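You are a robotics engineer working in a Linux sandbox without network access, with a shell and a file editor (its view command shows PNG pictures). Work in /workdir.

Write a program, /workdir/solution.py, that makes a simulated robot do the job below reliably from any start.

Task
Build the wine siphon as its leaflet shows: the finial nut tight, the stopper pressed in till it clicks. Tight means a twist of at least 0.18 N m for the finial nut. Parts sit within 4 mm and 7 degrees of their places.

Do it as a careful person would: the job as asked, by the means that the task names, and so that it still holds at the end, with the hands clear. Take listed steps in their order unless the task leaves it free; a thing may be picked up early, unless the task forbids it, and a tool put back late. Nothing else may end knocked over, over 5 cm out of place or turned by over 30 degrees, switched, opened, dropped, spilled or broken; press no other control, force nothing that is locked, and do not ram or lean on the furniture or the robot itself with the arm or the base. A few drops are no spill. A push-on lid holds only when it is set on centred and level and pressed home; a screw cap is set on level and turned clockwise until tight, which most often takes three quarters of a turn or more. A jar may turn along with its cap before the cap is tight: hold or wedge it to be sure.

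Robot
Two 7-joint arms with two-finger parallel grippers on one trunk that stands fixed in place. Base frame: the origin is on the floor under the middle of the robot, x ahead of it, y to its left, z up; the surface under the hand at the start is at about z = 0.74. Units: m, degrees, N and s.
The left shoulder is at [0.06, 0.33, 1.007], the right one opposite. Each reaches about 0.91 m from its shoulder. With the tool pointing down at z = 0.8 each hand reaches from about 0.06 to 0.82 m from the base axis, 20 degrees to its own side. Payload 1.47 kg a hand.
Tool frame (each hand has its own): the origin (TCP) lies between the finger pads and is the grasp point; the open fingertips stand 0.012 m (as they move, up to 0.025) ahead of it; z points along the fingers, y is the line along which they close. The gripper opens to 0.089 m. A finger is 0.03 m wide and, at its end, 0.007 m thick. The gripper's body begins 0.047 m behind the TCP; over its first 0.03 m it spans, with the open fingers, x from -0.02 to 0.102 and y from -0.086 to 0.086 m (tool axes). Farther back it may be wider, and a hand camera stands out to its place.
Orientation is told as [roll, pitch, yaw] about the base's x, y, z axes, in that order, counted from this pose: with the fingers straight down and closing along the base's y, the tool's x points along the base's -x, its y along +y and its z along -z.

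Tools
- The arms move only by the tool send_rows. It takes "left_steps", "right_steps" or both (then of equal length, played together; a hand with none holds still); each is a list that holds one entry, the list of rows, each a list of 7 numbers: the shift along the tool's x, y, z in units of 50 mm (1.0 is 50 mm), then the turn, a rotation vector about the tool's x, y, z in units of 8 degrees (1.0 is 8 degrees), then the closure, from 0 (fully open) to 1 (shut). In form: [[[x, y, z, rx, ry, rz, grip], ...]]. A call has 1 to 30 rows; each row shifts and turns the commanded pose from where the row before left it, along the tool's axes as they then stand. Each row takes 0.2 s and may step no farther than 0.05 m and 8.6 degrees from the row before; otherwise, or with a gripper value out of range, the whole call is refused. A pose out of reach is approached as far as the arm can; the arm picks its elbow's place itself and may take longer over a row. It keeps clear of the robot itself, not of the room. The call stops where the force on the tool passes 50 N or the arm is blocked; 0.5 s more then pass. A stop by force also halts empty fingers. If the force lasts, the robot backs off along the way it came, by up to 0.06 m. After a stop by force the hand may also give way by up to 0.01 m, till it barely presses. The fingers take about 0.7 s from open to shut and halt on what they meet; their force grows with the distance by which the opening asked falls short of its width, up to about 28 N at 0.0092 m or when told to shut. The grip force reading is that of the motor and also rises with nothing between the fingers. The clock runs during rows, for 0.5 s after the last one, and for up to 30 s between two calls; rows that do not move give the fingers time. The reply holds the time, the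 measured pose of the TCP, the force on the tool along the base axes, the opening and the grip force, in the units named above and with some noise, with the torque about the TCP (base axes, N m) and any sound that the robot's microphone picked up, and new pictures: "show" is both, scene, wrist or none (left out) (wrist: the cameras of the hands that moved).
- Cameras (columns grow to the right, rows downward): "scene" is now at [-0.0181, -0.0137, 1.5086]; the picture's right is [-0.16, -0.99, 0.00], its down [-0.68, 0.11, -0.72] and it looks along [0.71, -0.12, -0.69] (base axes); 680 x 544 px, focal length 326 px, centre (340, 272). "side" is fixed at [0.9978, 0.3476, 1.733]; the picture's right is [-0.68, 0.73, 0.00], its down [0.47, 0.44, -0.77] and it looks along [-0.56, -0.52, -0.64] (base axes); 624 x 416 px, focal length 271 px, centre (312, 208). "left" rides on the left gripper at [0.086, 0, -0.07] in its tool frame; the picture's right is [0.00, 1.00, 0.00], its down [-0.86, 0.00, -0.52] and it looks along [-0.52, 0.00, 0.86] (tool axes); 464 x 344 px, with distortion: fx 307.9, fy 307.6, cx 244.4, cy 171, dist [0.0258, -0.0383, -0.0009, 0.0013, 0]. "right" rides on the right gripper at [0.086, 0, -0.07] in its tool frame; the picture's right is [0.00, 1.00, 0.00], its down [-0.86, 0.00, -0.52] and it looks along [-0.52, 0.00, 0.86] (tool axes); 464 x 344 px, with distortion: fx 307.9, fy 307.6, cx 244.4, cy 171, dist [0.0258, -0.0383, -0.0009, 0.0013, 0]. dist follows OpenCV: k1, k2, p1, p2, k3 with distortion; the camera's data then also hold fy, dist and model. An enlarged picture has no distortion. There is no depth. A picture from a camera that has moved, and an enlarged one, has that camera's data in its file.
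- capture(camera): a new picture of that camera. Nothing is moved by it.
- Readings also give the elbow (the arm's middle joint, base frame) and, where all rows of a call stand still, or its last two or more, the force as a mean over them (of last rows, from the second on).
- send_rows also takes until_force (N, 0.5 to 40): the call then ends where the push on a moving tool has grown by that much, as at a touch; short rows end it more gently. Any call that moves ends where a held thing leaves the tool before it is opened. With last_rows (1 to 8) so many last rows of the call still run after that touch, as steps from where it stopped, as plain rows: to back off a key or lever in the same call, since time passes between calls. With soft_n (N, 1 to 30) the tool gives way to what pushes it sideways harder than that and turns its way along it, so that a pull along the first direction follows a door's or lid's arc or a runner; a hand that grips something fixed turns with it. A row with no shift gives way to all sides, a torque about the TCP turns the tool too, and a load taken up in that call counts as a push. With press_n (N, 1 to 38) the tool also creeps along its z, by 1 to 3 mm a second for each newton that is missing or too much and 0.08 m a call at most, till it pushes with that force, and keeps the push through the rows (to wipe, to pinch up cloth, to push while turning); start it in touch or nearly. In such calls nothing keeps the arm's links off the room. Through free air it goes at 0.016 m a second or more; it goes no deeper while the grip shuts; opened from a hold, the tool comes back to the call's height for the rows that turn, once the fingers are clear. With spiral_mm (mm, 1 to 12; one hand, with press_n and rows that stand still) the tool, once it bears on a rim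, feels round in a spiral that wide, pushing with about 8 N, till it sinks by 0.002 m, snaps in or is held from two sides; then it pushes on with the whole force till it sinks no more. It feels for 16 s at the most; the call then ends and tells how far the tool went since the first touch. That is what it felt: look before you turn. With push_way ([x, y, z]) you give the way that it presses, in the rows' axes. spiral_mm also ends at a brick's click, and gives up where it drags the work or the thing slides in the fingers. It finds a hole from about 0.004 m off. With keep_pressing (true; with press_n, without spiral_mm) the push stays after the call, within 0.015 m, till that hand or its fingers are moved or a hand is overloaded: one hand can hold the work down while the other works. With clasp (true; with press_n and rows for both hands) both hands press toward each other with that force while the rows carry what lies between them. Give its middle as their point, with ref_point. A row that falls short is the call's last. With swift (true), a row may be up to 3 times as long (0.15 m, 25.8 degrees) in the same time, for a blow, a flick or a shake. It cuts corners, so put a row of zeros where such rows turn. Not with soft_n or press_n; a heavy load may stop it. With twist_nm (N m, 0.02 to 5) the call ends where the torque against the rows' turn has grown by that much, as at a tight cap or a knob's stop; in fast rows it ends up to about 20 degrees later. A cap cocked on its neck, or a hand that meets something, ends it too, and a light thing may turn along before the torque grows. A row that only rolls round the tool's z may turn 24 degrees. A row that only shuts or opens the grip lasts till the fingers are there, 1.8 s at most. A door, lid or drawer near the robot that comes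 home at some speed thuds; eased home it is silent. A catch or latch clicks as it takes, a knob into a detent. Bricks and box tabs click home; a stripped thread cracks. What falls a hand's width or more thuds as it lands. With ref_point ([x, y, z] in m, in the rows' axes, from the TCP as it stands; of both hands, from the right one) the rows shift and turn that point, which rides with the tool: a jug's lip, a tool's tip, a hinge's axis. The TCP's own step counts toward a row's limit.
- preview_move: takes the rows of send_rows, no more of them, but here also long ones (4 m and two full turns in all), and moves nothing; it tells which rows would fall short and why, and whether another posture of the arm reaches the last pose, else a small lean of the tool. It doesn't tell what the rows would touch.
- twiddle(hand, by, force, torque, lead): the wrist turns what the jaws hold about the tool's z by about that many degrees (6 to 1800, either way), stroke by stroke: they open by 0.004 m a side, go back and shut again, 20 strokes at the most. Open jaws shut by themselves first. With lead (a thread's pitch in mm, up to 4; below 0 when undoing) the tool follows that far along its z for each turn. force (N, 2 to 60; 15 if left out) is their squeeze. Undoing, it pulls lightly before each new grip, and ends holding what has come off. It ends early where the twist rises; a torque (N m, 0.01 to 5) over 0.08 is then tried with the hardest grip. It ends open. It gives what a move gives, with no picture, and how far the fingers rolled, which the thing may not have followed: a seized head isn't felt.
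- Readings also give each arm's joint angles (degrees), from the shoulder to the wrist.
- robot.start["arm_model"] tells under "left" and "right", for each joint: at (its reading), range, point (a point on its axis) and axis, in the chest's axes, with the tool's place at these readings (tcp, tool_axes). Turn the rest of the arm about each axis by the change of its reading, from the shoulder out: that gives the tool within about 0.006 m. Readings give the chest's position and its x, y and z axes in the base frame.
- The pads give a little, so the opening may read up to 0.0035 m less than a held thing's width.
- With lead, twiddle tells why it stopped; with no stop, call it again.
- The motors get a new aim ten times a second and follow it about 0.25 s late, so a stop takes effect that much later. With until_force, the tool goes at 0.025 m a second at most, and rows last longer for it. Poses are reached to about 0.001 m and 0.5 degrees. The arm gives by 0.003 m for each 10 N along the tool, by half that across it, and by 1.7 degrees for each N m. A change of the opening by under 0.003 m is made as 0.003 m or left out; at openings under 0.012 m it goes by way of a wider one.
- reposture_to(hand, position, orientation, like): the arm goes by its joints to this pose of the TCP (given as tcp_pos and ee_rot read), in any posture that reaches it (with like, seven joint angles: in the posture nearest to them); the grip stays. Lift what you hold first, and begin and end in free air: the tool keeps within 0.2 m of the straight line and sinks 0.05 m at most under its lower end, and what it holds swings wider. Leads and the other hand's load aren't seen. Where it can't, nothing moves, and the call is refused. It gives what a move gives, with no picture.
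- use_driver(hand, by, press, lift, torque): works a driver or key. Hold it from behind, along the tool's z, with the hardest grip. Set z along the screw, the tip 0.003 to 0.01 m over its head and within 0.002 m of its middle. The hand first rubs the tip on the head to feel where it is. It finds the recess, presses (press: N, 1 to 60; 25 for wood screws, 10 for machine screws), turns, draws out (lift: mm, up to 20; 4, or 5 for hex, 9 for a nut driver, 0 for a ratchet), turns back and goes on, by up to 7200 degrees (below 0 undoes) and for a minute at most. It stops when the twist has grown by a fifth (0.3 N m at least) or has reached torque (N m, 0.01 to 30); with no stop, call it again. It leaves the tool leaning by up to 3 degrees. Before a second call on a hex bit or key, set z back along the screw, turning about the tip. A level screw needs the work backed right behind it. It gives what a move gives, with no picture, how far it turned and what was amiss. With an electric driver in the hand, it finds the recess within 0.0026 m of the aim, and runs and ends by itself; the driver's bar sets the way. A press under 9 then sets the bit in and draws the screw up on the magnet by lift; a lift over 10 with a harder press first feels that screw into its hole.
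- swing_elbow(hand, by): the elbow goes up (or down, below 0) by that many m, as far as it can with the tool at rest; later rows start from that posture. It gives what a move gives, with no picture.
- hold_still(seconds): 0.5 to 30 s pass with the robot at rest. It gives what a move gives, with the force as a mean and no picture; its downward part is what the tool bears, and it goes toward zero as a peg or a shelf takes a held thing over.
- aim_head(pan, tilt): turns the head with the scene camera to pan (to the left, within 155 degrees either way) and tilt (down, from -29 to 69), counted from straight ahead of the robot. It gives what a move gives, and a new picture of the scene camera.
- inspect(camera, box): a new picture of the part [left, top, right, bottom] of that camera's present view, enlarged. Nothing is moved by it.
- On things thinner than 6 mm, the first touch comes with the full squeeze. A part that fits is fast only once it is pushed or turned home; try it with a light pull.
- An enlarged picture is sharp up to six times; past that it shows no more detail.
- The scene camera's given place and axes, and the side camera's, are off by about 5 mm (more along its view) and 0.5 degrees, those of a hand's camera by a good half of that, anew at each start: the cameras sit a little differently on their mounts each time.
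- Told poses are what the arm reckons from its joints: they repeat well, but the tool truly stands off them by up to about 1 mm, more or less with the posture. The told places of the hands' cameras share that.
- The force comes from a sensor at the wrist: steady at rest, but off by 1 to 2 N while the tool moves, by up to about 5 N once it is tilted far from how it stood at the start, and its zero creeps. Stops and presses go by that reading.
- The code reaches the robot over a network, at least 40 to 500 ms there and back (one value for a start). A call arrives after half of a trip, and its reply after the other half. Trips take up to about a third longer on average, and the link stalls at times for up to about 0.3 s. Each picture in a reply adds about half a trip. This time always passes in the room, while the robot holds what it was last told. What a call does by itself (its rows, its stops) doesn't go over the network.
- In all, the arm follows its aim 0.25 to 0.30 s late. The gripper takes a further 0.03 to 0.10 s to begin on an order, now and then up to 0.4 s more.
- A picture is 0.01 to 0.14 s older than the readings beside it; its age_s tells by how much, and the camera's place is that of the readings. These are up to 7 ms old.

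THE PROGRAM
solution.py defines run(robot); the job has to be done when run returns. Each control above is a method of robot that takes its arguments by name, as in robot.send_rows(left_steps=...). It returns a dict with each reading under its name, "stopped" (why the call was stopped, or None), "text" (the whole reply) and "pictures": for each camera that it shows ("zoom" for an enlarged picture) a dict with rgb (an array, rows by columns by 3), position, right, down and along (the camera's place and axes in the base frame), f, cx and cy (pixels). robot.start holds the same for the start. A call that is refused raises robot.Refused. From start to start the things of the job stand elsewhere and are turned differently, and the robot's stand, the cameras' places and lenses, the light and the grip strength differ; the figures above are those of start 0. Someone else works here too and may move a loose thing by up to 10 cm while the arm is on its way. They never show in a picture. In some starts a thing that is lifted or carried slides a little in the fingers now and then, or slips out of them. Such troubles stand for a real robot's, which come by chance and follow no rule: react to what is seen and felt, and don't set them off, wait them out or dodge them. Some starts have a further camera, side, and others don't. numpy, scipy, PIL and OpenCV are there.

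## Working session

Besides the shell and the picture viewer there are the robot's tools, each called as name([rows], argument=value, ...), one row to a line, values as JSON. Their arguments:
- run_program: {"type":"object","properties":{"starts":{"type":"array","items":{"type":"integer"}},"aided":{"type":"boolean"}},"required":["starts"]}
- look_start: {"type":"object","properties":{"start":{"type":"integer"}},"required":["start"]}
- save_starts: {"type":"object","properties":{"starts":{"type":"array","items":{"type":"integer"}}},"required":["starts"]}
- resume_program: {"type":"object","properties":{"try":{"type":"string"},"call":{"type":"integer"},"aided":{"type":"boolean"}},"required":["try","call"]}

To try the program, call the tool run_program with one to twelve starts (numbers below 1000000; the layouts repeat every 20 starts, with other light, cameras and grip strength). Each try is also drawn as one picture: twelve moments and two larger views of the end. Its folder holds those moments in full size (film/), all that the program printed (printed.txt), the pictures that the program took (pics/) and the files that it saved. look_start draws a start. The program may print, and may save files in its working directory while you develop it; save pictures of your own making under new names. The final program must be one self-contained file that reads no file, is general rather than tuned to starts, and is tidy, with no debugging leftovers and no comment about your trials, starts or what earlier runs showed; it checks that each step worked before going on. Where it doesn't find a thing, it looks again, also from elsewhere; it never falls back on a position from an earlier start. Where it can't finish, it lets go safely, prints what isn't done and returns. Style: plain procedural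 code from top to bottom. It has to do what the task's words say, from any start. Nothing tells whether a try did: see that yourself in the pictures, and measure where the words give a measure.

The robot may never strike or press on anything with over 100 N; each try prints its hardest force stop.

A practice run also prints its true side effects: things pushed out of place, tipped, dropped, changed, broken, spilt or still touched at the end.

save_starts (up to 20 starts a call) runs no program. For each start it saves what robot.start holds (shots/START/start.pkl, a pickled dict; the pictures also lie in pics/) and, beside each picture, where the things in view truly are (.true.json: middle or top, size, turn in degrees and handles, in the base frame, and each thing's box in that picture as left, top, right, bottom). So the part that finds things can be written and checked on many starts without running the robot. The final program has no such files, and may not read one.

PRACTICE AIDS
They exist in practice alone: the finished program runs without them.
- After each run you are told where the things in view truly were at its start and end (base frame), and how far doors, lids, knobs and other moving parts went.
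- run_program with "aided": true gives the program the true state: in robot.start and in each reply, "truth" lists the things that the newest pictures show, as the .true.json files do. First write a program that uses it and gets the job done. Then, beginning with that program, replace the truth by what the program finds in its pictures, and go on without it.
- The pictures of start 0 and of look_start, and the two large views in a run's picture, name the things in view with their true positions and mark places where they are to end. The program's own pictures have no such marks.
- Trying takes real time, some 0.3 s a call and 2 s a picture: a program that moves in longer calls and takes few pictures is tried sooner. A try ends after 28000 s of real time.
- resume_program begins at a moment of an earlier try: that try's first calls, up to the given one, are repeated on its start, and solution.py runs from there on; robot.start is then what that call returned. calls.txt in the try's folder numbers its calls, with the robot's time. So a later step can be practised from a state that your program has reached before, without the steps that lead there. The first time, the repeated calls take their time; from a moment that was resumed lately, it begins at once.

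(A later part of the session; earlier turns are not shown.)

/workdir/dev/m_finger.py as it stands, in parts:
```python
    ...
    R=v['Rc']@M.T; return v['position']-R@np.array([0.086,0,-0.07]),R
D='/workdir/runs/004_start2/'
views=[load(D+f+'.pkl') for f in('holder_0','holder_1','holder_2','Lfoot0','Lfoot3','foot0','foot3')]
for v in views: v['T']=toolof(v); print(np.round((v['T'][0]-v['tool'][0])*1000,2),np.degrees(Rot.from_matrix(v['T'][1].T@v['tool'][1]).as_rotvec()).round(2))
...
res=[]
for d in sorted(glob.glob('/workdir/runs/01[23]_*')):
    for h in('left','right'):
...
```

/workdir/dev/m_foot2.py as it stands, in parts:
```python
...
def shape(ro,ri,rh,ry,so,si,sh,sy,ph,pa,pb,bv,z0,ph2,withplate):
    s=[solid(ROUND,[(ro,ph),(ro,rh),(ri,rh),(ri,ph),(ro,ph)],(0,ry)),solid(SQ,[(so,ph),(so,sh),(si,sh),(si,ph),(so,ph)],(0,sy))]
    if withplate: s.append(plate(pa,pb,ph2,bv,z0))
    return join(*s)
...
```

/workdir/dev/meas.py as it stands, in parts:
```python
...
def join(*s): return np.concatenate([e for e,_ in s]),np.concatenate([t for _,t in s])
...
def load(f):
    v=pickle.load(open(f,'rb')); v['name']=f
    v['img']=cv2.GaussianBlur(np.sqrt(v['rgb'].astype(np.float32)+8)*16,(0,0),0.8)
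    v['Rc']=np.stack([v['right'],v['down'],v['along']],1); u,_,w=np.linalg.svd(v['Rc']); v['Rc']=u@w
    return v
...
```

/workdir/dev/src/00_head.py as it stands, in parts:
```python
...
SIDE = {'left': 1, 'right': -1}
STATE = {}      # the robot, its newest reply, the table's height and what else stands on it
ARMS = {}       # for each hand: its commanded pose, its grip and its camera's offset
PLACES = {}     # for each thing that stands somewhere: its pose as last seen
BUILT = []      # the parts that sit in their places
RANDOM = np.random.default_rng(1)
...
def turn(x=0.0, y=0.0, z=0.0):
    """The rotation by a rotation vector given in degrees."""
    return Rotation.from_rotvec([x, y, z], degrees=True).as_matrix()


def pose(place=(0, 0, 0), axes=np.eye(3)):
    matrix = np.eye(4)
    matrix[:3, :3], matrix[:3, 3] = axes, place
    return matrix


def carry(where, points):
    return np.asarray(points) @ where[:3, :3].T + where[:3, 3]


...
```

View /tmp/a.png

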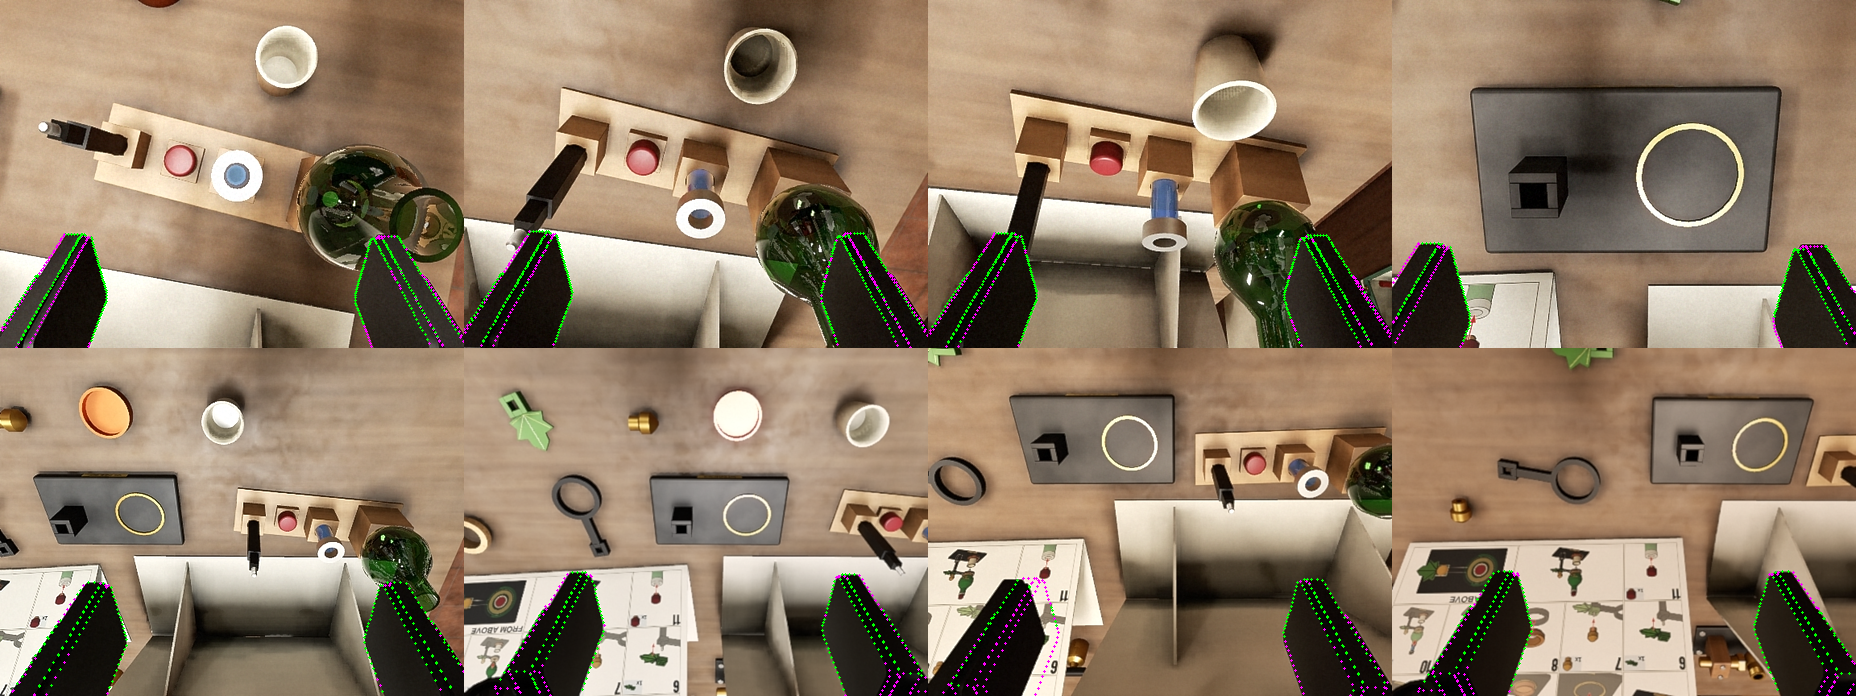

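```bash
cd /workdir; python3 - <<'EOF'
import pickle,glob,numpy as np
from scipy.spatial.transform import Rotation as Rot
np.set_printoptions(suppress=True,precision=2,linewidth=200)
for d in sorted(glob.glob('runs/013_*'))[:4]:
  for h in('left','right'):
    o=[]
    for k in range(4):
        v=pickle.load(open(f'{d}/{h}{k}.pkl','rb')); T=v['tool']; Rc=np.stack([v['right'],v['down'],v['along']],1)
        M=T[:3,:3].T@Rc; o.append([*(T[:3,:3].T@(v['position']-T[:3,3])*1000), np.degrees(np.arctan2(-M[0,2],M[2,2])),np.degrees(M[1,2]),np.degrees(M[0,0])])
    print(d[-2:],h,np.mean(o,0),np.std(o,0),v['f'],v['cx'],v['cy'])
EOF
python3 - <<'EOF'
import pickle
t=pickle.load(open('/workdir/shots/3/start.pkl','rb'))
print({k:v for k,v in t['pictures']['left'].items() if k!='rgb'})
EOF
```

```text
21 left [ 86.04  -0.34 -69.54  31.12   0.07   0.03] [0.09 0.33 0.19 0.04 0.02 0.03] 304.9 245.8 172.4
21 right [ 85.91  -0.2  -68.64  31.13   0.05   0.04] [0.17 0.22 0.19 0.03 0.04 0.02] 304.9 245.8 172.4
22 left [ 86.67  -0.04 -69.55  31.23   0.    -0.04] [0.11 0.26 0.28 0.03 0.02 0.01] 304.9 245.8 172.4
22 right [ 86.79  -0.09 -68.8   31.22   0.01  -0.04] [0.16 0.04 0.13 0.02 0.04 0.04] 304.9 245.8 172.4
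23 left [ 86.04  -0.06 -69.66  31.14  -0.05  -0.02] [0.09 0.15 0.04 0.03 0.04 0.04] 304.9 245.8 172.4
23 right [ 86.81  -0.02 -67.46  31.14  -0.01  -0.01] [0.12 0.14 0.13 0.02 0.02 0.02] 304.9 245.8 172.4
24 left [ 86.41   0.2  -69.65  31.17  -0.04   0.01] [0.04 0.14 0.06 0.04 0.04 0.03] 304.9 245.8 172.4
24 right [ 85.66   0.23 -67.74  31.2   -0.03  -0.  ] [0.12 0.09 0.13 0.03 0.02 0.02] 304.9 245.8 172.4
{'position': array([0.3023, 0.049 , 1.16  ]), 'right': array([ 6.e-04,  1.e+00, -6.e-04]), 'down': array([ 8.558e-01, -2.000e-04,  5.173e-01]), 'along': array([ 5.173e-01, -8.000e-04, -8.558e-01]), 'f': 307.9, 'cx': 244.4, 'cy': 171.0, 'fy': 307.6, 'dist': array([ 0.0258, -0.0383, -0.0009,  0.0013,  0.    ]), 'model': 'radial', 'age_s': 0.049}
```

```bash
cd /workdir/dev; cat > src/10_shapes.py <<'EOF'
# ---------------------------------------------------------------- shapes (given in mm, kept in m)

def loft(rings):
    """A mesh through equally long rings: its edges (two ends, two face normals) and its triangles."""
    here = np.array(rings, float) / 1000
    onward = np.roll(here, -1, axis=1)
    normals = np.cross(onward[1:] - here[:-1], here[1:] - onward[:-1])
    normals /= np.linalg.norm(normals, axis=2, keepdims=True) + 1e-18
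    edges = [np.stack([here[:-1], here[1:], normals, np.roll(normals, 1, axis=1)], axis=2),
             np.stack([here[1:-1], onward[1:-1], normals[:-1], normals[1:]], axis=2)]
    if np.allclose(here[0], here[-1]):
        edges.append(np.stack([here[0], onward[0], normals[-1], normals[0]], axis=1))
    faces = [np.stack([here[:-1], onward[:-1], onward[1:]], axis=2),
             np.stack([here[:-1], onward[1:], here[1:]], axis=2)]
    return np.concatenate([e.reshape(-1, 4, 3) for e in edges]), np.concatenate(faces).reshape(-1, 3, 3)


def ring(outline, z):
    return np.column_stack([outline, np.full(len(outline), z)])


def rectangle(a, b):
    return np.array([[a, b], [-a, b], [-a, -b], [a, -b]], float)


def solid(outline, profile, at=(0, 0)):
    """The outline, scaled and raised by each pair of the profile."""
    return loft([ring(outline * scale + at, z) for scale, z in profile])


def slab(outline, bottom, top, at=(0, 0)):
    return solid(outline, [(0, bottom), (1, bottom), (1, top), (0, top)], at)


def sleeve(outline, outer, inner, bottom, top, at=(0, 0)):
    return solid(outline, [(outer, bottom), (outer, top), (inner, top), (inner, bottom), (outer, bottom)], at)


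def joined(*meshes):
    return np.concatenate([m[0] for m in meshes]), np.concatenate([m[1] for m in meshes])


def placed(mesh, where):
    edges = np.concatenate([carry(where, mesh[0][:, :2]), mesh[0][:, 2:] @ where[:3, :3].T], axis=1)
    return edges, carry(where, mesh[1])


SQUARE = rectangle(1, 1)
ROUND = 1.003 * np.array([[math.cos(a), math.sin(a)] for a in np.arange(32) * math.pi / 16])
BLADE = np.array([(50.9, 11.7), (40.8, 12.9), (37.9, 26.7), (26, 18.8), (16.2, 23.7)])
PLATE = [ring(rectangle(55 - inset, 95 - inset), z)
         for inset, z in ((2.7, 0), (0.3, 2.5), (0.3, 13.5), (0.6, 14.7), (1.5, 15.6), (2.7, 16))]
SHAPES = {
    'foot': joined(loft([PLATE[0] * [0, 0, 1], *PLATE, PLATE[-1] * [0, 0, 1]]),
                   sleeve(ROUND, 33.6, 30.3, 16, 19, (0, 40)), sleeve(SQUARE, 12.8, 7.35, 16, 56, (0, -50))),
    'holder': joined(slab(rectangle(35, 117), 0, 5), slab(15 * SQUARE, 5, 40, (0, -92.3)),
                     slab(15.3 * SQUARE, 5, 14, (0, -44.3)), slab(18 * SQUARE, 5, 40, (0, 2.5)),
                     slab(28 * SQUARE, 5, 55.6, (0, 82.3))),
    'dish': solid(ROUND, [(0, 0), (29, 0), (29, 14), (25.8, 14), (25.8, 4), (0, 4)]),
    'cup': solid(ROUND, [(0, 0), (19, 0), (23, 47.6), (20, 47.6), (16, 4), (0, 4)]),
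    'post': joined(solid(SQUARE, [(0, 0), (5, 0), (7, 2), (7, 101), (5, 101), (5, 120.5), (3, 124), (0, 124)]),
                   solid(ROUND, [(0, 124), (3, 124), (3, 133.5), (2, 135), (0, 135)])),
    'arm': joined(sleeve(SQUARE, 11.9, 5.5, 0, 12), slab(rectangle(22.8, 6), 0, 12, (34.7, 0)),
                  sleeve(ROUND, 33, 26, 0, 12, (90, 0))),
    'leaf': joined(sleeve(SQUARE, 11.9, 5.7, 0, 12),
                   slab(np.array([(61.7, 0), *BLADE, (10.5, 0), *BLADE[::-1] * [1, -1]]) - [30, 0], 0, 2.8, (30, 0))),
    'nut': solid(ROUND, [(0, 0), (9, 0), (9, 11.2), (13.4, 14.1), (13.4, 25.3), (3, 35.2), (0, 35.2)]),
    'cork': solid(ROUND, [(24.5, 0), (24.5, 8), (30, 8), (30, 18), (21, 18), (21, 0), (24.5, 0)]),
    'flask': solid(ROUND, [(0, 0), (4.5, 0), (7, 12), (20, 35), (20, 49.5), (27.5, 50), (34, 60), (38.3, 70),
                           (39.8, 80), (38.3, 90), (35, 100), (27.5, 110), (19.5, 120), (15.5, 127), (15.5, 154),
                           (12.4, 154), (12.4, 127), (0, 127)]),
    'tube': solid(ROUND, [(0, 0), (6.5, 0), (10.4, 5), (10.4, 70), (16, 70), (16, 82), (8.35, 82), (8.35, 60),
                          (0, 60)]),
    'stopper': solid(ROUND, [(0, 0), (6.5, 0), (7.9, 1.5), (7.9, 9), (13, 9), (13, 22.3), (12.6, 23.7),
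                             (11.7, 24.6), (10.3, 25), (0, 25)]),
}
IN_HOLDER = {'post': pose([0, -0.0923, 0.005]), 'stopper': pose([0, -0.0443, 0.005]),
             'tube': pose([0, 0.0025, 0.005]), 'flask': pose([0, 0.0823, 0.0057])}
SHAPES['full holder'] = joined(SHAPES['holder'], *(placed(SHAPES[name], at) for name, at in IN_HOLDER.items()))

WIDEST = 0.0888


def finger_reach(gap):
    """How far the fingertips stand ahead of the TCP at this opening."""
    return float(np.interp(gap, [0, 0.013, 0.026, 0.044, 0.062, 0.076, WIDEST],
                           [0.0245, 0.0255, 0.0255, 0.024, 0.0211, 0.0176, 0.0127]))


def finger_mesh(gap, whole=True):
    """Both fingers in the tool's frame: the pads alone, or with their ribs and knuckles."""
    tip, inside = finger_reach(gap) * 1000 - 1.5, gap * 500
    layers = [(15, 0, 40, 0, 7.5)] + whole * [(9, 10, 42, 7.5, 14), (13, 38, 66, 2, 30)]
    pieces = []
    for half, front, back, near, far in layers:
        outline = np.array([(half, tip - back), (half, tip - front - 1.7), (half - 1.7, tip - front),
                            (1.7 - half, tip - front), (-half, tip - front - 1.7), (-half, tip - back)])
        middle = outline.mean(axis=0)
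        pieces += [slab(outline - middle, inside + near, inside + far, middle),
                   slab(outline - middle, -inside - far, -inside - near, middle)]
    return placed(joined(*pieces), pose(axes=turn(x=90)))


EOF
cat > src/20_vision.py <<'EOF'
# ---------------------------------------------------------------- measuring in pictures

def softened(rgb):
    return cv2.GaussianBlur(np.sqrt(rgb.astype(np.float32) + 8) * 16, (0, 0), 0.9)


def edge_field(image):
    """For each pixel the doubled direction across an edge, at length 1 on a clear one."""
    gx, gy = (cv2.Sobel(image, cv2.CV_32F, *order, scale=1 / 8) for order in ((1, 0), (0, 1)))
    field = np.dstack([(gx * gx - gy * gy).sum(axis=2), 2 * (gx * gy).sum(axis=2)])
    return field / (cv2.dilate(np.linalg.norm(field, axis=2), np.ones((5, 5))) + 12)[..., None]


def view_of(picture, hand, tool, gap):
    camera = pose(picture['position'], np.column_stack([picture['right'], picture['down'], picture['along']]))
    image = softened(picture['rgb'])
    return dict(camera=camera @ ARMS[hand]['mount'], f=picture['f'], centre=np.array([picture['cx'], picture['cy']]) - 0.5,
                rgb=picture['rgb'], image=image, field=edge_field(image), tool=tool,
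                fingers=carry(tool, finger_mesh(gap)[1]))


def project(view, points):
    inside = (np.asarray(points) - view['camera'][:3, 3]) @ view['camera'][:3, :3]
    return inside[..., :2] / np.maximum(inside[..., 2:], 1e-3) * view['f'] + view['centre']


def in_frame(view, pixels):
    return np.all((pixels > 4) & (pixels < np.array(view['rgb'].shape[1::-1]) - 5), axis=-1)


def read_off(image, pixels):
    return cv2.remap(image, pixels.astype(np.float32), None, cv2.INTER_LINEAR)


def hidden(points, faces, eye):
    a, b, c = (faces[:, k] - eye for k in range(3))
    normals = np.cross(b - a, c - a)
    depths = (normals * a).sum(axis=1)
    front = depths < -1e-14
    a, b, c, rays = a[front], b[front], c[front], points - eye
    inside = (rays @ np.cross(a, b).T <= 0) & (rays @ np.cross(b, c).T <= 0) & (rays @ np.cross(c, a).T <= 0)
    return (inside & (depths[front] > rays @ normals[front].T * 0.995)).any(axis=1)


def outline_points(mesh, eye, spacing, others, creases=True):
    """Points on the edges of a mesh that show from eye, and the edges' directions there."""
    edges, faces = mesh
    towards = eye - (edges[:, 0] + edges[:, 1]) / 2
    first, second = ((towards * edges[:, k]).sum(axis=1) > 0 for k in (2, 3))
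    sharp = creases & ((edges[:, 2] * edges[:, 3]).sum(axis=1) < 0.8)
    edges = edges[(first != second) | (sharp & first & second)]
    lengths = np.linalg.norm(edges[:, 1] - edges[:, 0], axis=1)
    ends = np.cumsum(lengths)
    spacing = max(spacing, ends[-1] / 600)
    wanted = np.arange(spacing / 2, ends[-1], spacing)
    which = np.searchsorted(ends, wanted)
    directions = (edges[which, 1] - edges[which, 0]) / lengths[which, None]
    points = edges[which, 1] - directions * (ends[which] - wanted)[:, None]
    shown = ~hidden(points, np.concatenate([faces, *others]), eye)
    return points[shown], directions[shown]


def expected_edges(view, mesh, frame, others, creases):
    """Where a mesh's edges fall in a view, their normals, and how they shift as the frame moves."""
    eye = view['camera'][:3, 3]
    spacing = 3 * np.linalg.norm(frame[:3, 3] - eye) / view['f']
    points, directions = outline_points(mesh, eye, spacing, [*others, view['fingers']], creases)
    kept = in_frame(view, project(view, points))
    points, directions = points[kept], directions[kept]
    pixels = project(view, points)
    normals = (project(view, points + 1e-4 * directions) - pixels) @ [[0, 1], [-1, 0]]
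    normals /= np.linalg.norm(normals, axis=1, keepdims=True) + 1e-12
    motions = [axis / 1000 for axis in frame[:3, :3].T]
    motions += [np.cross(axis, points - frame[:3, 3]) * math.radians(1) for axis in frame[:3, :3].T]
    shifts = np.stack([(project(view, points + 0.01 * m) - pixels) * 100 for m in motions])
    return pixels, normals, shifts


def doubled(normals):
    return np.stack([normals[:, 0] ** 2 - normals[:, 1] ** 2, 2 * normals[:, 0] * normals[:, 1]], axis=1)


def best_offset(sights, spread):
    """A coarse search within the spread for the offset that lays most edges on edges."""
    parents = np.zeros((1, 6))
    for blur, scale, count in ((2.5, 1, 1200), (1.3, 0.22, 800), (1.0, 0.07, 300)):
        trials = parents[RANDOM.integers(len(parents), size=count)] + RANDOM.normal(size=(count, 6)) * scale
        trials[:len(parents)] = parents
        score, used = 0, 0
        for view, (pixels, normals, shifts) in sights:
            some = slice(None, None, 1 + len(pixels) // 120)
            moved = pixels[some] + np.tensordot(trials * spread, shifts[:, some], 1)
            field = cv2.GaussianBlur(view['field'], (0, 0), blur) * (0.6 + 0.6 * blur)
            score = score + (read_off(field, moved) * doubled(normals[some])).sum(axis=(1, 2))
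            used += len(pixels[some])
        score = score / used - 0.004 * (trials ** 2 * (spread > 0)).sum(axis=1)
        parents = trials[np.argsort(-score)[:12]]
    return parents[0] * spread


def edge_misses(view, pixels, normals, reach):
    """How far along each normal the nearest clear edge lies, and how strong it is."""
    steps = np.arange(-reach - 2, reach + 2.1, 0.5)
    line = pixels[:, None] + steps[:, None] * normals[:, None]
    aside = (normals @ [[0, 1], [-1, 0]])[:, None]
    profile = sum(read_off(view['image'], line + k * aside) for k in (-1.5, 0, 1.5)) / 3
    slope = np.linalg.norm(profile[:, 4:] - profile[:, :-4], axis=2) / 2
    before, here, after = slope[:, :-2], slope[:, 1:-1], slope[:, 2:]
    merit = np.sqrt(here) * np.exp(-(steps[3:-3] / reach) ** 2) * ((here >= before) & (here > after))
    at = np.arange(len(pixels)), merit.argmax(axis=1)
    between = 0.25 * (before[at] - after[at]) / np.minimum(before[at] - 2 * here[at] + after[at], -1e-6)
    return steps[3:-3][at[1]] + np.clip(between, -0.5, 0.5), here[at] * (merit[at] > 0)


def fit(views, mesh, guess, spread, others=(), frame=None, creases=True):
    """The pose near guess at which the mesh's edges lie on those in the views, and the share that do.

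    spread is how far it may be off: three shifts (mm) and three turns (degrees) in the frame's axes.
    """
    spread = np.array(spread, float)
    frame = pose(guess[:3, 3]) if frame is None else frame
    offset, where, share = np.zeros(6), guess, 0.0
    for reach in (None, 3.5, 2.5, 2):
        moved = frame @ pose(offset[:3] / 1000, turn(*offset[3:]))
        there = placed(mesh, where)
        sights = [(view, expected_edges(view, there, pose(moved[:3, 3], frame[:3, :3]), others, creases))
                  for view in views]
        sights = [sight for sight in sights if len(sight[1][0]) >= 12]
        if not sights:
            return guess, 0.0
        if reach is None:
            offset = best_offset(sights, spread)
        else:
            rows, misses, weights, hits = [], [], [], []
            for view, (pixels, normals, shifts) in sights:
                miss, strength = edge_misses(view, pixels, normals, reach)
                rows.append((shifts * normals).sum(axis=2).T * spread)
                misses.append(miss)
                weights.append(strength ** 2 / (strength ** 2 + 16) * min(1, 60 / len(miss)))
                agrees = read_off(view['field'], (pixels + miss[:, None] * normals)[None])[0] * doubled(normals)
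                hits.append(np.clip(agrees.sum(axis=1) * 2, 0, 1) * np.exp(-(miss / 1.6) ** 2))
            rows, misses, weights = np.vstack(rows), np.concatenate(misses), np.concatenate(weights)
            share, step = float(np.concatenate(hits).mean()), np.zeros(6)
            for _ in range(6):
                trust = weights / (1 + ((misses - rows @ step) / (0.3 * reach)) ** 2) * 2
                step = np.linalg.solve(rows.T * trust @ rows + np.eye(6),
                                       rows.T @ (trust * misses) - offset / np.maximum(spread, 1e-9))
            offset = offset + step * spread
        where = frame @ pose(offset[:3] / 1000, turn(*offset[3:])) @ np.linalg.inv(frame) @ guess
    return where, share


def calibrate(hand, views):
    """Corrects the told place of a hand's camera by where its open fingers show in the views."""
    seen = [dict(view, camera=np.linalg.inv(view['tool']) @ view['camera'], fingers=np.zeros((0, 3, 3)))
            for view in views]
    found, share = fit(seen, finger_mesh(WIDEST, False), pose(), (2.5, 2, 2.5, 0.15, 0.15, 0.15),
                       frame=seen[0]['camera'], creases=False)
    if share < 0.4:
        return
    ARMS[hand]['mount'] = np.linalg.inv(seen[0]['camera']) @ np.linalg.inv(found) @ seen[0]['camera']
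    for view in views:
        view['camera'] = view['camera'] @ ARMS[hand]['mount']


EOF
cat > common.py <<'EOF'
import glob,pickle,time,sys,os
def source(upto='99'):
    return ''.join(open(f).read() for f in sorted(glob.glob('/workdir/dev/src/*.py')) if os.path.basename(f)[:2]<=upto)
exec(compile(source(),'solution','exec'))
np.set_printoptions(suppress=True,precision=2,linewidth=200)
def load_view(f):
    p=pickle.load(open(f,'rb')); T=p['tool']
    if isinstance(T,tuple): T=pose(*T)
    return view_of(p,p['hand'],T,p.get('gap',WIDEST))
def fresh():
    for h in SIDE: ARMS[h]=dict(mount=pose())
    PLACES.clear(); BUILT.clear(); STATE.clear(); STATE['table']=0.74
def overlay(view,things,creases=True,others=(),scale=1):
    im=cv2.resize(view['rgb'],None,fx=scale,fy=scale,interpolation=cv2.INTER_CUBIC)
    for mesh,where in things:
        px,n,_=expected_edges(view,placed(mesh,where),pose(where[:3,3]),others,creases)
        if len(px)==0: continue
        m,s=edge_misses(view,px,n,2)
        for p,mm,ss in zip(px,m,s):
            x,y=np.round((p+0.5)*scale-0.5).astype(int); cv2.circle(im,(int(x),int(y)),1 if scale>1 else 0,(0,255,0) if abs(mm)<1 and ss>3 else (255,0,255),-1)
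    return im
def sheet(ims,out,cols=4):
    ims=list(ims); h=max(i.shape[0] for i in ims); w=max(i.shape[1] for i in ims)
    ims=[cv2.copyMakeBorder(i,0,h-i.shape[0],0,w-i.shape[1],cv2.BORDER_CONSTANT) for i in ims]
    while len(ims)%cols: ims.append(ims[0]*0)
    cv2.imwrite(out,np.vstack([np.hstack(ims[i:i+cols]) for i in range(0,len(ims),cols)])[...,::-1])
NAMES={'copper drip dish':'dish','stoneware tasting cup':'cup','square iron post':'post','ring arm':'arm','iron vine leaf':'leaf','cork ring':'cork','siphon flask':'flask','ice tube':'tube','finial nut':'nut','tube stopper':'stopper','parts holder':'holder','siphon foot':'foot'}
def mid(name,where):
    v=SHAPES[name][1].reshape(-1,3); return carry(where,(v.min(0)+v.max(0))/2)
EOF
cat > t_cal.py <<'EOF'
exec(open('/workdir/dev/common.py').read())
fresh(); ims=[]
def rep(h):
    m=ARMS[h]['mount']; return np.r_[m[:3,3]*1000,Rotation.from_matrix(m[:3,:3]).as_rotvec(degrees=True)]
D='/workdir/runs/004_start2/'
for h,fs in(('left',['holder_0','holder_1','holder_2']),('left',['Lfoot0','Lfoot3','Lfoot5']),('right',['foot0','foot3','foot5','foot8'])):
    fresh(); vs=[load_view(D+f+'.pkl') for f in fs]; calibrate(h,vs); print(h,rep(h)); ims.append(overlay(dict(vs[0],fingers=np.zeros((0,3,3))),[(finger_mesh(WIDEST,False),vs[0]['tool'])],False,scale=2)[400:])
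print('want left 0.02 0.69 -0.14 | 0.02 0.07 -0.36 ; right -0.31 -0.58 -2.85 | 0.08 0.19 -0.23')
res=[]
for d in sorted(glob.glob('/workdir/runs/01[23]_*')):
    for h in SIDE:
        fresh(); vs=[load_view(f'{d}/{h}{k}.pkl') for k in range(4)]; t=time.time(); calibrate(h,vs); res.append(rep(h)); 
        if len(ims)<8: ims.append(overlay(dict(vs[2],fingers=np.zeros((0,3,3))),[(finger_mesh(WIDEST,False),vs[2]['tool'])],False,scale=2)[400:])
res=np.array(res); print(res[:,:3].T); print(res.mean(0),res.std(0),time.time()-t)
sheet(ims,'/tmp/a.png',2)
EOF
python3 t_cal.py
```

```text
left [ 0.32  1.68  0.34  0.11 -0.04 -0.14]
left [ 0.43  0.15  0.48  0.   -0.01 -0.08]
right [ 0.54 -0.71 -1.87  0.03 -0.   -0.1 ]
want left 0.02 0.69 -0.14 | 0.02 0.07 -0.36 ; right -0.31 -0.58 -2.85 | 0.08 0.19 -0.23
[[ 0.15 -1.42  3.62 -1.79  1.68 -0.52 -0.21  1.49  1.74 -1.42 -0.69  0.77 -2.06  1.64  0.41 -0.82 -2.72  0.21 -0.44  0.87 -3.33  0.6 ]
 [-0.3   1.7   0.26  2.51  3.95  5.12 -0.81  5.22  0.25  1.47  3.49  2.26  0.23  4.35  3.18 -2.14 -1.09  1.93  3.17  5.61  1.35  2.07]
 [ 6.41 -3.86  6.53 -1.54  4.1  -0.35  2.77 -8.02 -2.4  -9.62 -4.34 -0.34 -1.3  -2.5   3.92 -0.22 -6.58  0.71  4.38 -4.05 -1.02 -5.43]]
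[-0.1   1.99 -1.03  0.16 -0.02 -0.03] [1.61 2.11 4.35 0.06 0.12 0.14] 0.18775343894958496
```

View /tmp/a.png

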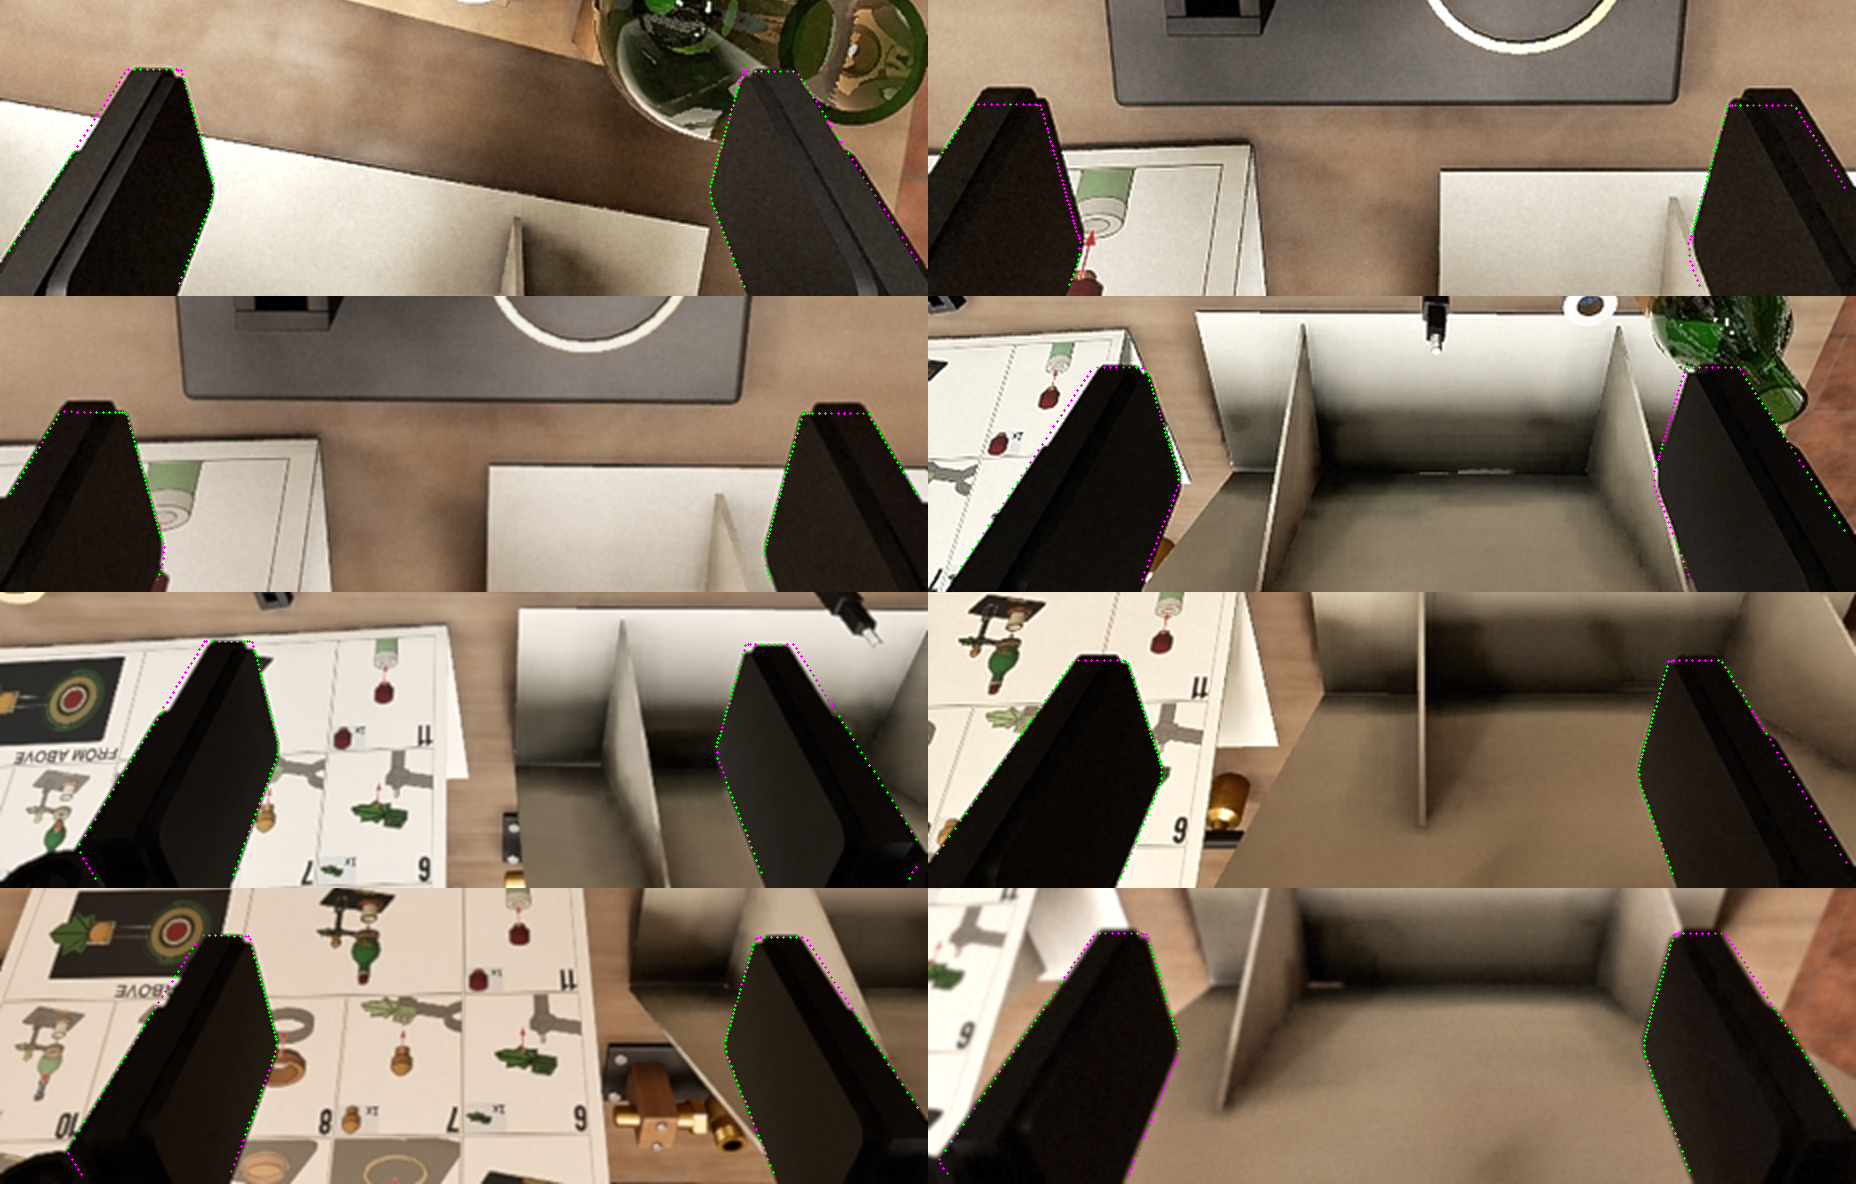

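```bash
cd /workdir/dev; cat > t_cal2.py <<'EOF'
exec(open('/workdir/dev/common.py').read())
G=dict(g=44.4,a1=14.9,t1=10.3,c1=1.6,y1=2.3,a2=15.,t2=11.7,c2=1.9,y2=7.,a3=8.,t3=1.5,y3=13.8)
def fm(q):
    pieces=[]
    for a,t,c,lo,hi,back in((q['a1'],q['t1'],q['c1'],0,q['y1'],-28),(q['a2'],q['t2'],q['c2'],q['y1'],q['y2'],-28),(q['a3'],q['t3'],1,q['y2'],q['y3'],-40)):
        o=np.array([(a,back),(a,t-c),(a-c,t),(c-a,t),(-a,t-c),(-a,back)],float); m=o.mean(0)
        pieces+=[slab(o-m,q['g']+lo,q['g']+hi,m),slab(o-m,-q['g']-hi,-q['g']-lo,m)]
    return placed(joined(*pieces),pose(axes=turn(x=90)))
fresh(); sets=[]
D='/workdir/runs/004_start2/'
def local(f):
    v=load_view(f); return dict(v,camera=np.linalg.inv(v['tool'])@v['camera'],fingers=np.zeros((0,3,3)))
sets=[[local(D+f+'.pkl') for f in fs] for fs in(['holder_0','holder_1','holder_2'],['Lfoot0','Lfoot3','Lfoot5'],['foot0','foot3','foot5','foot8'])]
sets+=[[local(f'{d}/{h}{k}.pkl') for k in range(4)] for d in sorted(glob.glob('/workdir/runs/01[23]_*')) for h in SIDE]
def rep(m): return np.r_[m[:3,3]*1000,Rotation.from_matrix(m[:3,:3]).as_rotvec(degrees=True)]
names=list(G); sig=np.array([0.1,0.7,2,0.5,0.5,0.7,2,0.5,1,2,2,2]); SP=np.array((2,1.5,2.5,0.2,0.2,0.2)); G0=dict(G)
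def edge_ids(mesh,eye):
    E=mesh[0]; tw=eye-(E[:,0]+E[:,1])/2; f1,f2=((tw*E[:,k]).sum(1)>0 for k in(2,3)); idx=np.flatnonzero(f1!=f2)
    e=[];t=[]
    for i in idx:
        n=max(1,int(np.linalg.norm(E[i,1]-E[i,0])/0.0007)); e+=[i]*n; t+=list((np.arange(n)+.5)/n)
    e=np.array(e); t=np.array(t)[:,None]; P=E[e,0]+t*(E[e,1]-E[e,0]); ok=~hidden(P,mesh[1],eye); return e[ok],t[ok]
for it in range(5):
    mesh=fm(G); meshes=[fm({**G,k:G[k]+0.01}) for k in names]; H=np.diag(1/sig**2); b=-np.array([G[k]-G0[k] for k in names])/sig**2; res=[]; ims=[]; med=[]
    for vs in sets:
        found,share=fit(vs,mesh,pose(),SP,frame=vs[0]['camera'],creases=False)
        mount=np.linalg.inv(vs[0]['camera'])@np.linalg.inv(found)@vs[0]['camera']; r=rep(mount); res.append([*r,share])
        A=[];B=[];Y=[];W=[]
        for v in vs:
            v=dict(v,camera=v['camera']@mount); e,t=edge_ids(mesh,v['camera'][:3,3])
            pt=lambda m: m[0][e,0]+t*(m[0][e,1]-m[0][e,0])
            px=project(v,pt(mesh)); d=mesh[0][e,1]-mesh[0][e,0]; n=(project(v,pt(mesh)+1e-3*d)-px)@[[0,1],[-1,0]]; n/=np.linalg.norm(n,axis=1,keepdims=True)
            miss,s=edge_misses(v,px,n,3); w=(s>10)*in_frame(v,px)/(1+(miss/0.7)**2)*0.05
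            A.append(np.stack([((project(v,pt(m))-px)*n).sum(1)/0.01 for m in meshes],1))
            B.append(np.stack([((project(dict(v,camera=v['camera']@pose(o[:3]/1000,turn(*o[3:]))),pt(mesh))-px)*n).sum(1)/0.01 for o in np.eye(6)*0.01],1)); Y.append(miss); W.append(w)
        A,B,Y,W=np.vstack(A),np.vstack(B),np.concatenate(Y),np.concatenate(W); med.append(np.median(abs(Y[W>0])))
        Hb=B.T*W@B+np.diag(1/SP**2); gb=B.T@(W*Y)-r/SP**2; K=A.T*W@B@np.linalg.inv(Hb)
        H+=A.T*W@A-K@(B.T*W@A); b+=A.T@(W*Y)-K@gb
        if len(ims)<8: ims.append(overlay(v,[(mesh,pose())],False,scale=2)[400:])
    for k,d in zip(names,np.linalg.solve(H,b)): G[k]+=d
    res=np.array(res); print({k:round(float(v),2) for k,v in G.items()},np.mean(med).round(2)); print(res[3:].mean(0),res[3:].std(0))
print(res[:3]); print('want left 0.02 0.69 -0.14 | 0.02 0.07 -0.36 ; right -0.31 -0.58 -2.85 | 0.08 0.19 -0.23'); print(res[3:,[0,1,2,6]].T)
sheet(ims,'/tmp/a.png',2)
EOF
python3 t_cal2.py
```

```text
{'g': 44.48, 'a1': 15.02, 't1': 10.63, 'c1': 1.94, 'y1': 2.23, 'a2': 15.34, 't2': 11.86, 'c2': 2.27, 'y2': 6.84, 'a3': 8.37, 't3': 0.96, 'y3': 13.24} 0.59
[-0.07  1.77 -1.68 -0.01 -0.03 -0.02  0.6 ] [1.63 2.04 4.35 0.08 0.11 0.15 0.04]
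{'g': 44.48, 'a1': 14.99, 't1': 10.71, 'c1': 2.01, 'y1': 2.3, 'a2': 15.42, 't2': 12.02, 'c2': 2.43, 'y2': 6.86, 'a3': 7.79, 't3': 1.27, 'y3': 13.58} 0.54
[-0.14  1.55 -1.32  0.05 -0.02 -0.04  0.63] [1.61 2.02 3.98 0.08 0.1  0.18 0.08]
{'g': 44.48, 'a1': 14.95, 't1': 10.71, 'c1': 2.07, 'y1': 2.36, 'a2': 15.52, 't2': 12.1, 'c2': 2.59, 'y2': 6.86, 'a3': 7.4, 't3': 1.47, 'y3': 13.85} 0.5
[-0.15  1.58 -1.33  0.09 -0.   -0.01  0.64] [1.65 2.01 3.96 0.07 0.09 0.16 0.07]
{'g': 44.48, 'a1': 14.92, 't1': 10.71, 'c1': 2.11, 'y1': 2.41, 'a2': 15.52, 't2': 12.19, 'c2': 2.66, 'y2': 6.91, 'a3': 7.16, 't3': 1.58, 'y3': 14.03} 0.5
[-0.18  1.59 -1.34  0.12  0.01 -0.02  0.65] [1.65 2.02 3.96 0.07 0.09 0.17 0.08]
{'g': 44.46, 'a1': 14.92, 't1': 10.71, 'c1': 2.18, 'y1': 2.41, 'a2': 15.59, 't2': 12.22, 'c2': 2.78, 'y2': 6.87, 'a3': 7.11, 't3': 1.57, 'y3': 14.05} 0.51
[-0.3   1.63 -1.73  0.12  0.01 -0.04  0.65] [1.45 2.04 3.83 0.07 0.09 0.17 0.09]
[[-0.07  1.27 -0.23  0.01  0.11 -0.03  0.62]
 [ 0.38  0.72 -0.1   0.03 -0.   -0.1   0.71]
 [ 0.46 -0.13 -2.35  0.06  0.03 -0.09  0.74]]
want left 0.02 0.69 -0.14 | 0.02 0.07 -0.36 ; right -0.31 -0.58 -2.85 | 0.08 0.19 -0.23
[[  0.48  -1.75   1.18  -2.03   1.85  -0.91  -0.95   1.56   0.92  -0.78  -0.81   1.25  -2.47   1.93   0.36  -1.25  -2.69  -0.48  -0.76   0.87  -2.76   0.59]
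 [ -0.47   1.33  -0.22   2.37   4.21   4.84  -1.31   2.03   0.11   1.34   2.8    2.25  -0.48   4.11   3.4   -2.74  -0.57   1.41   3.02   5.29   1.61   1.47]
 [  5.93  -4.69   0.37  -2.22   3.64  -1.04   2.07  -4.27  -3.   -10.1   -4.78  -1.12  -2.23  -3.17   3.45  -1.27  -7.1   -0.03   3.78  -4.64  -1.58  -6.16]
 [  0.62   0.67   0.37   0.71   0.65   0.71   0.72   0.42   0.71   0.68   0.62   0.66   0.72   0.61   0.63   0.68   0.7    0.71   0.71   0.55   0.73   0.67]]
```

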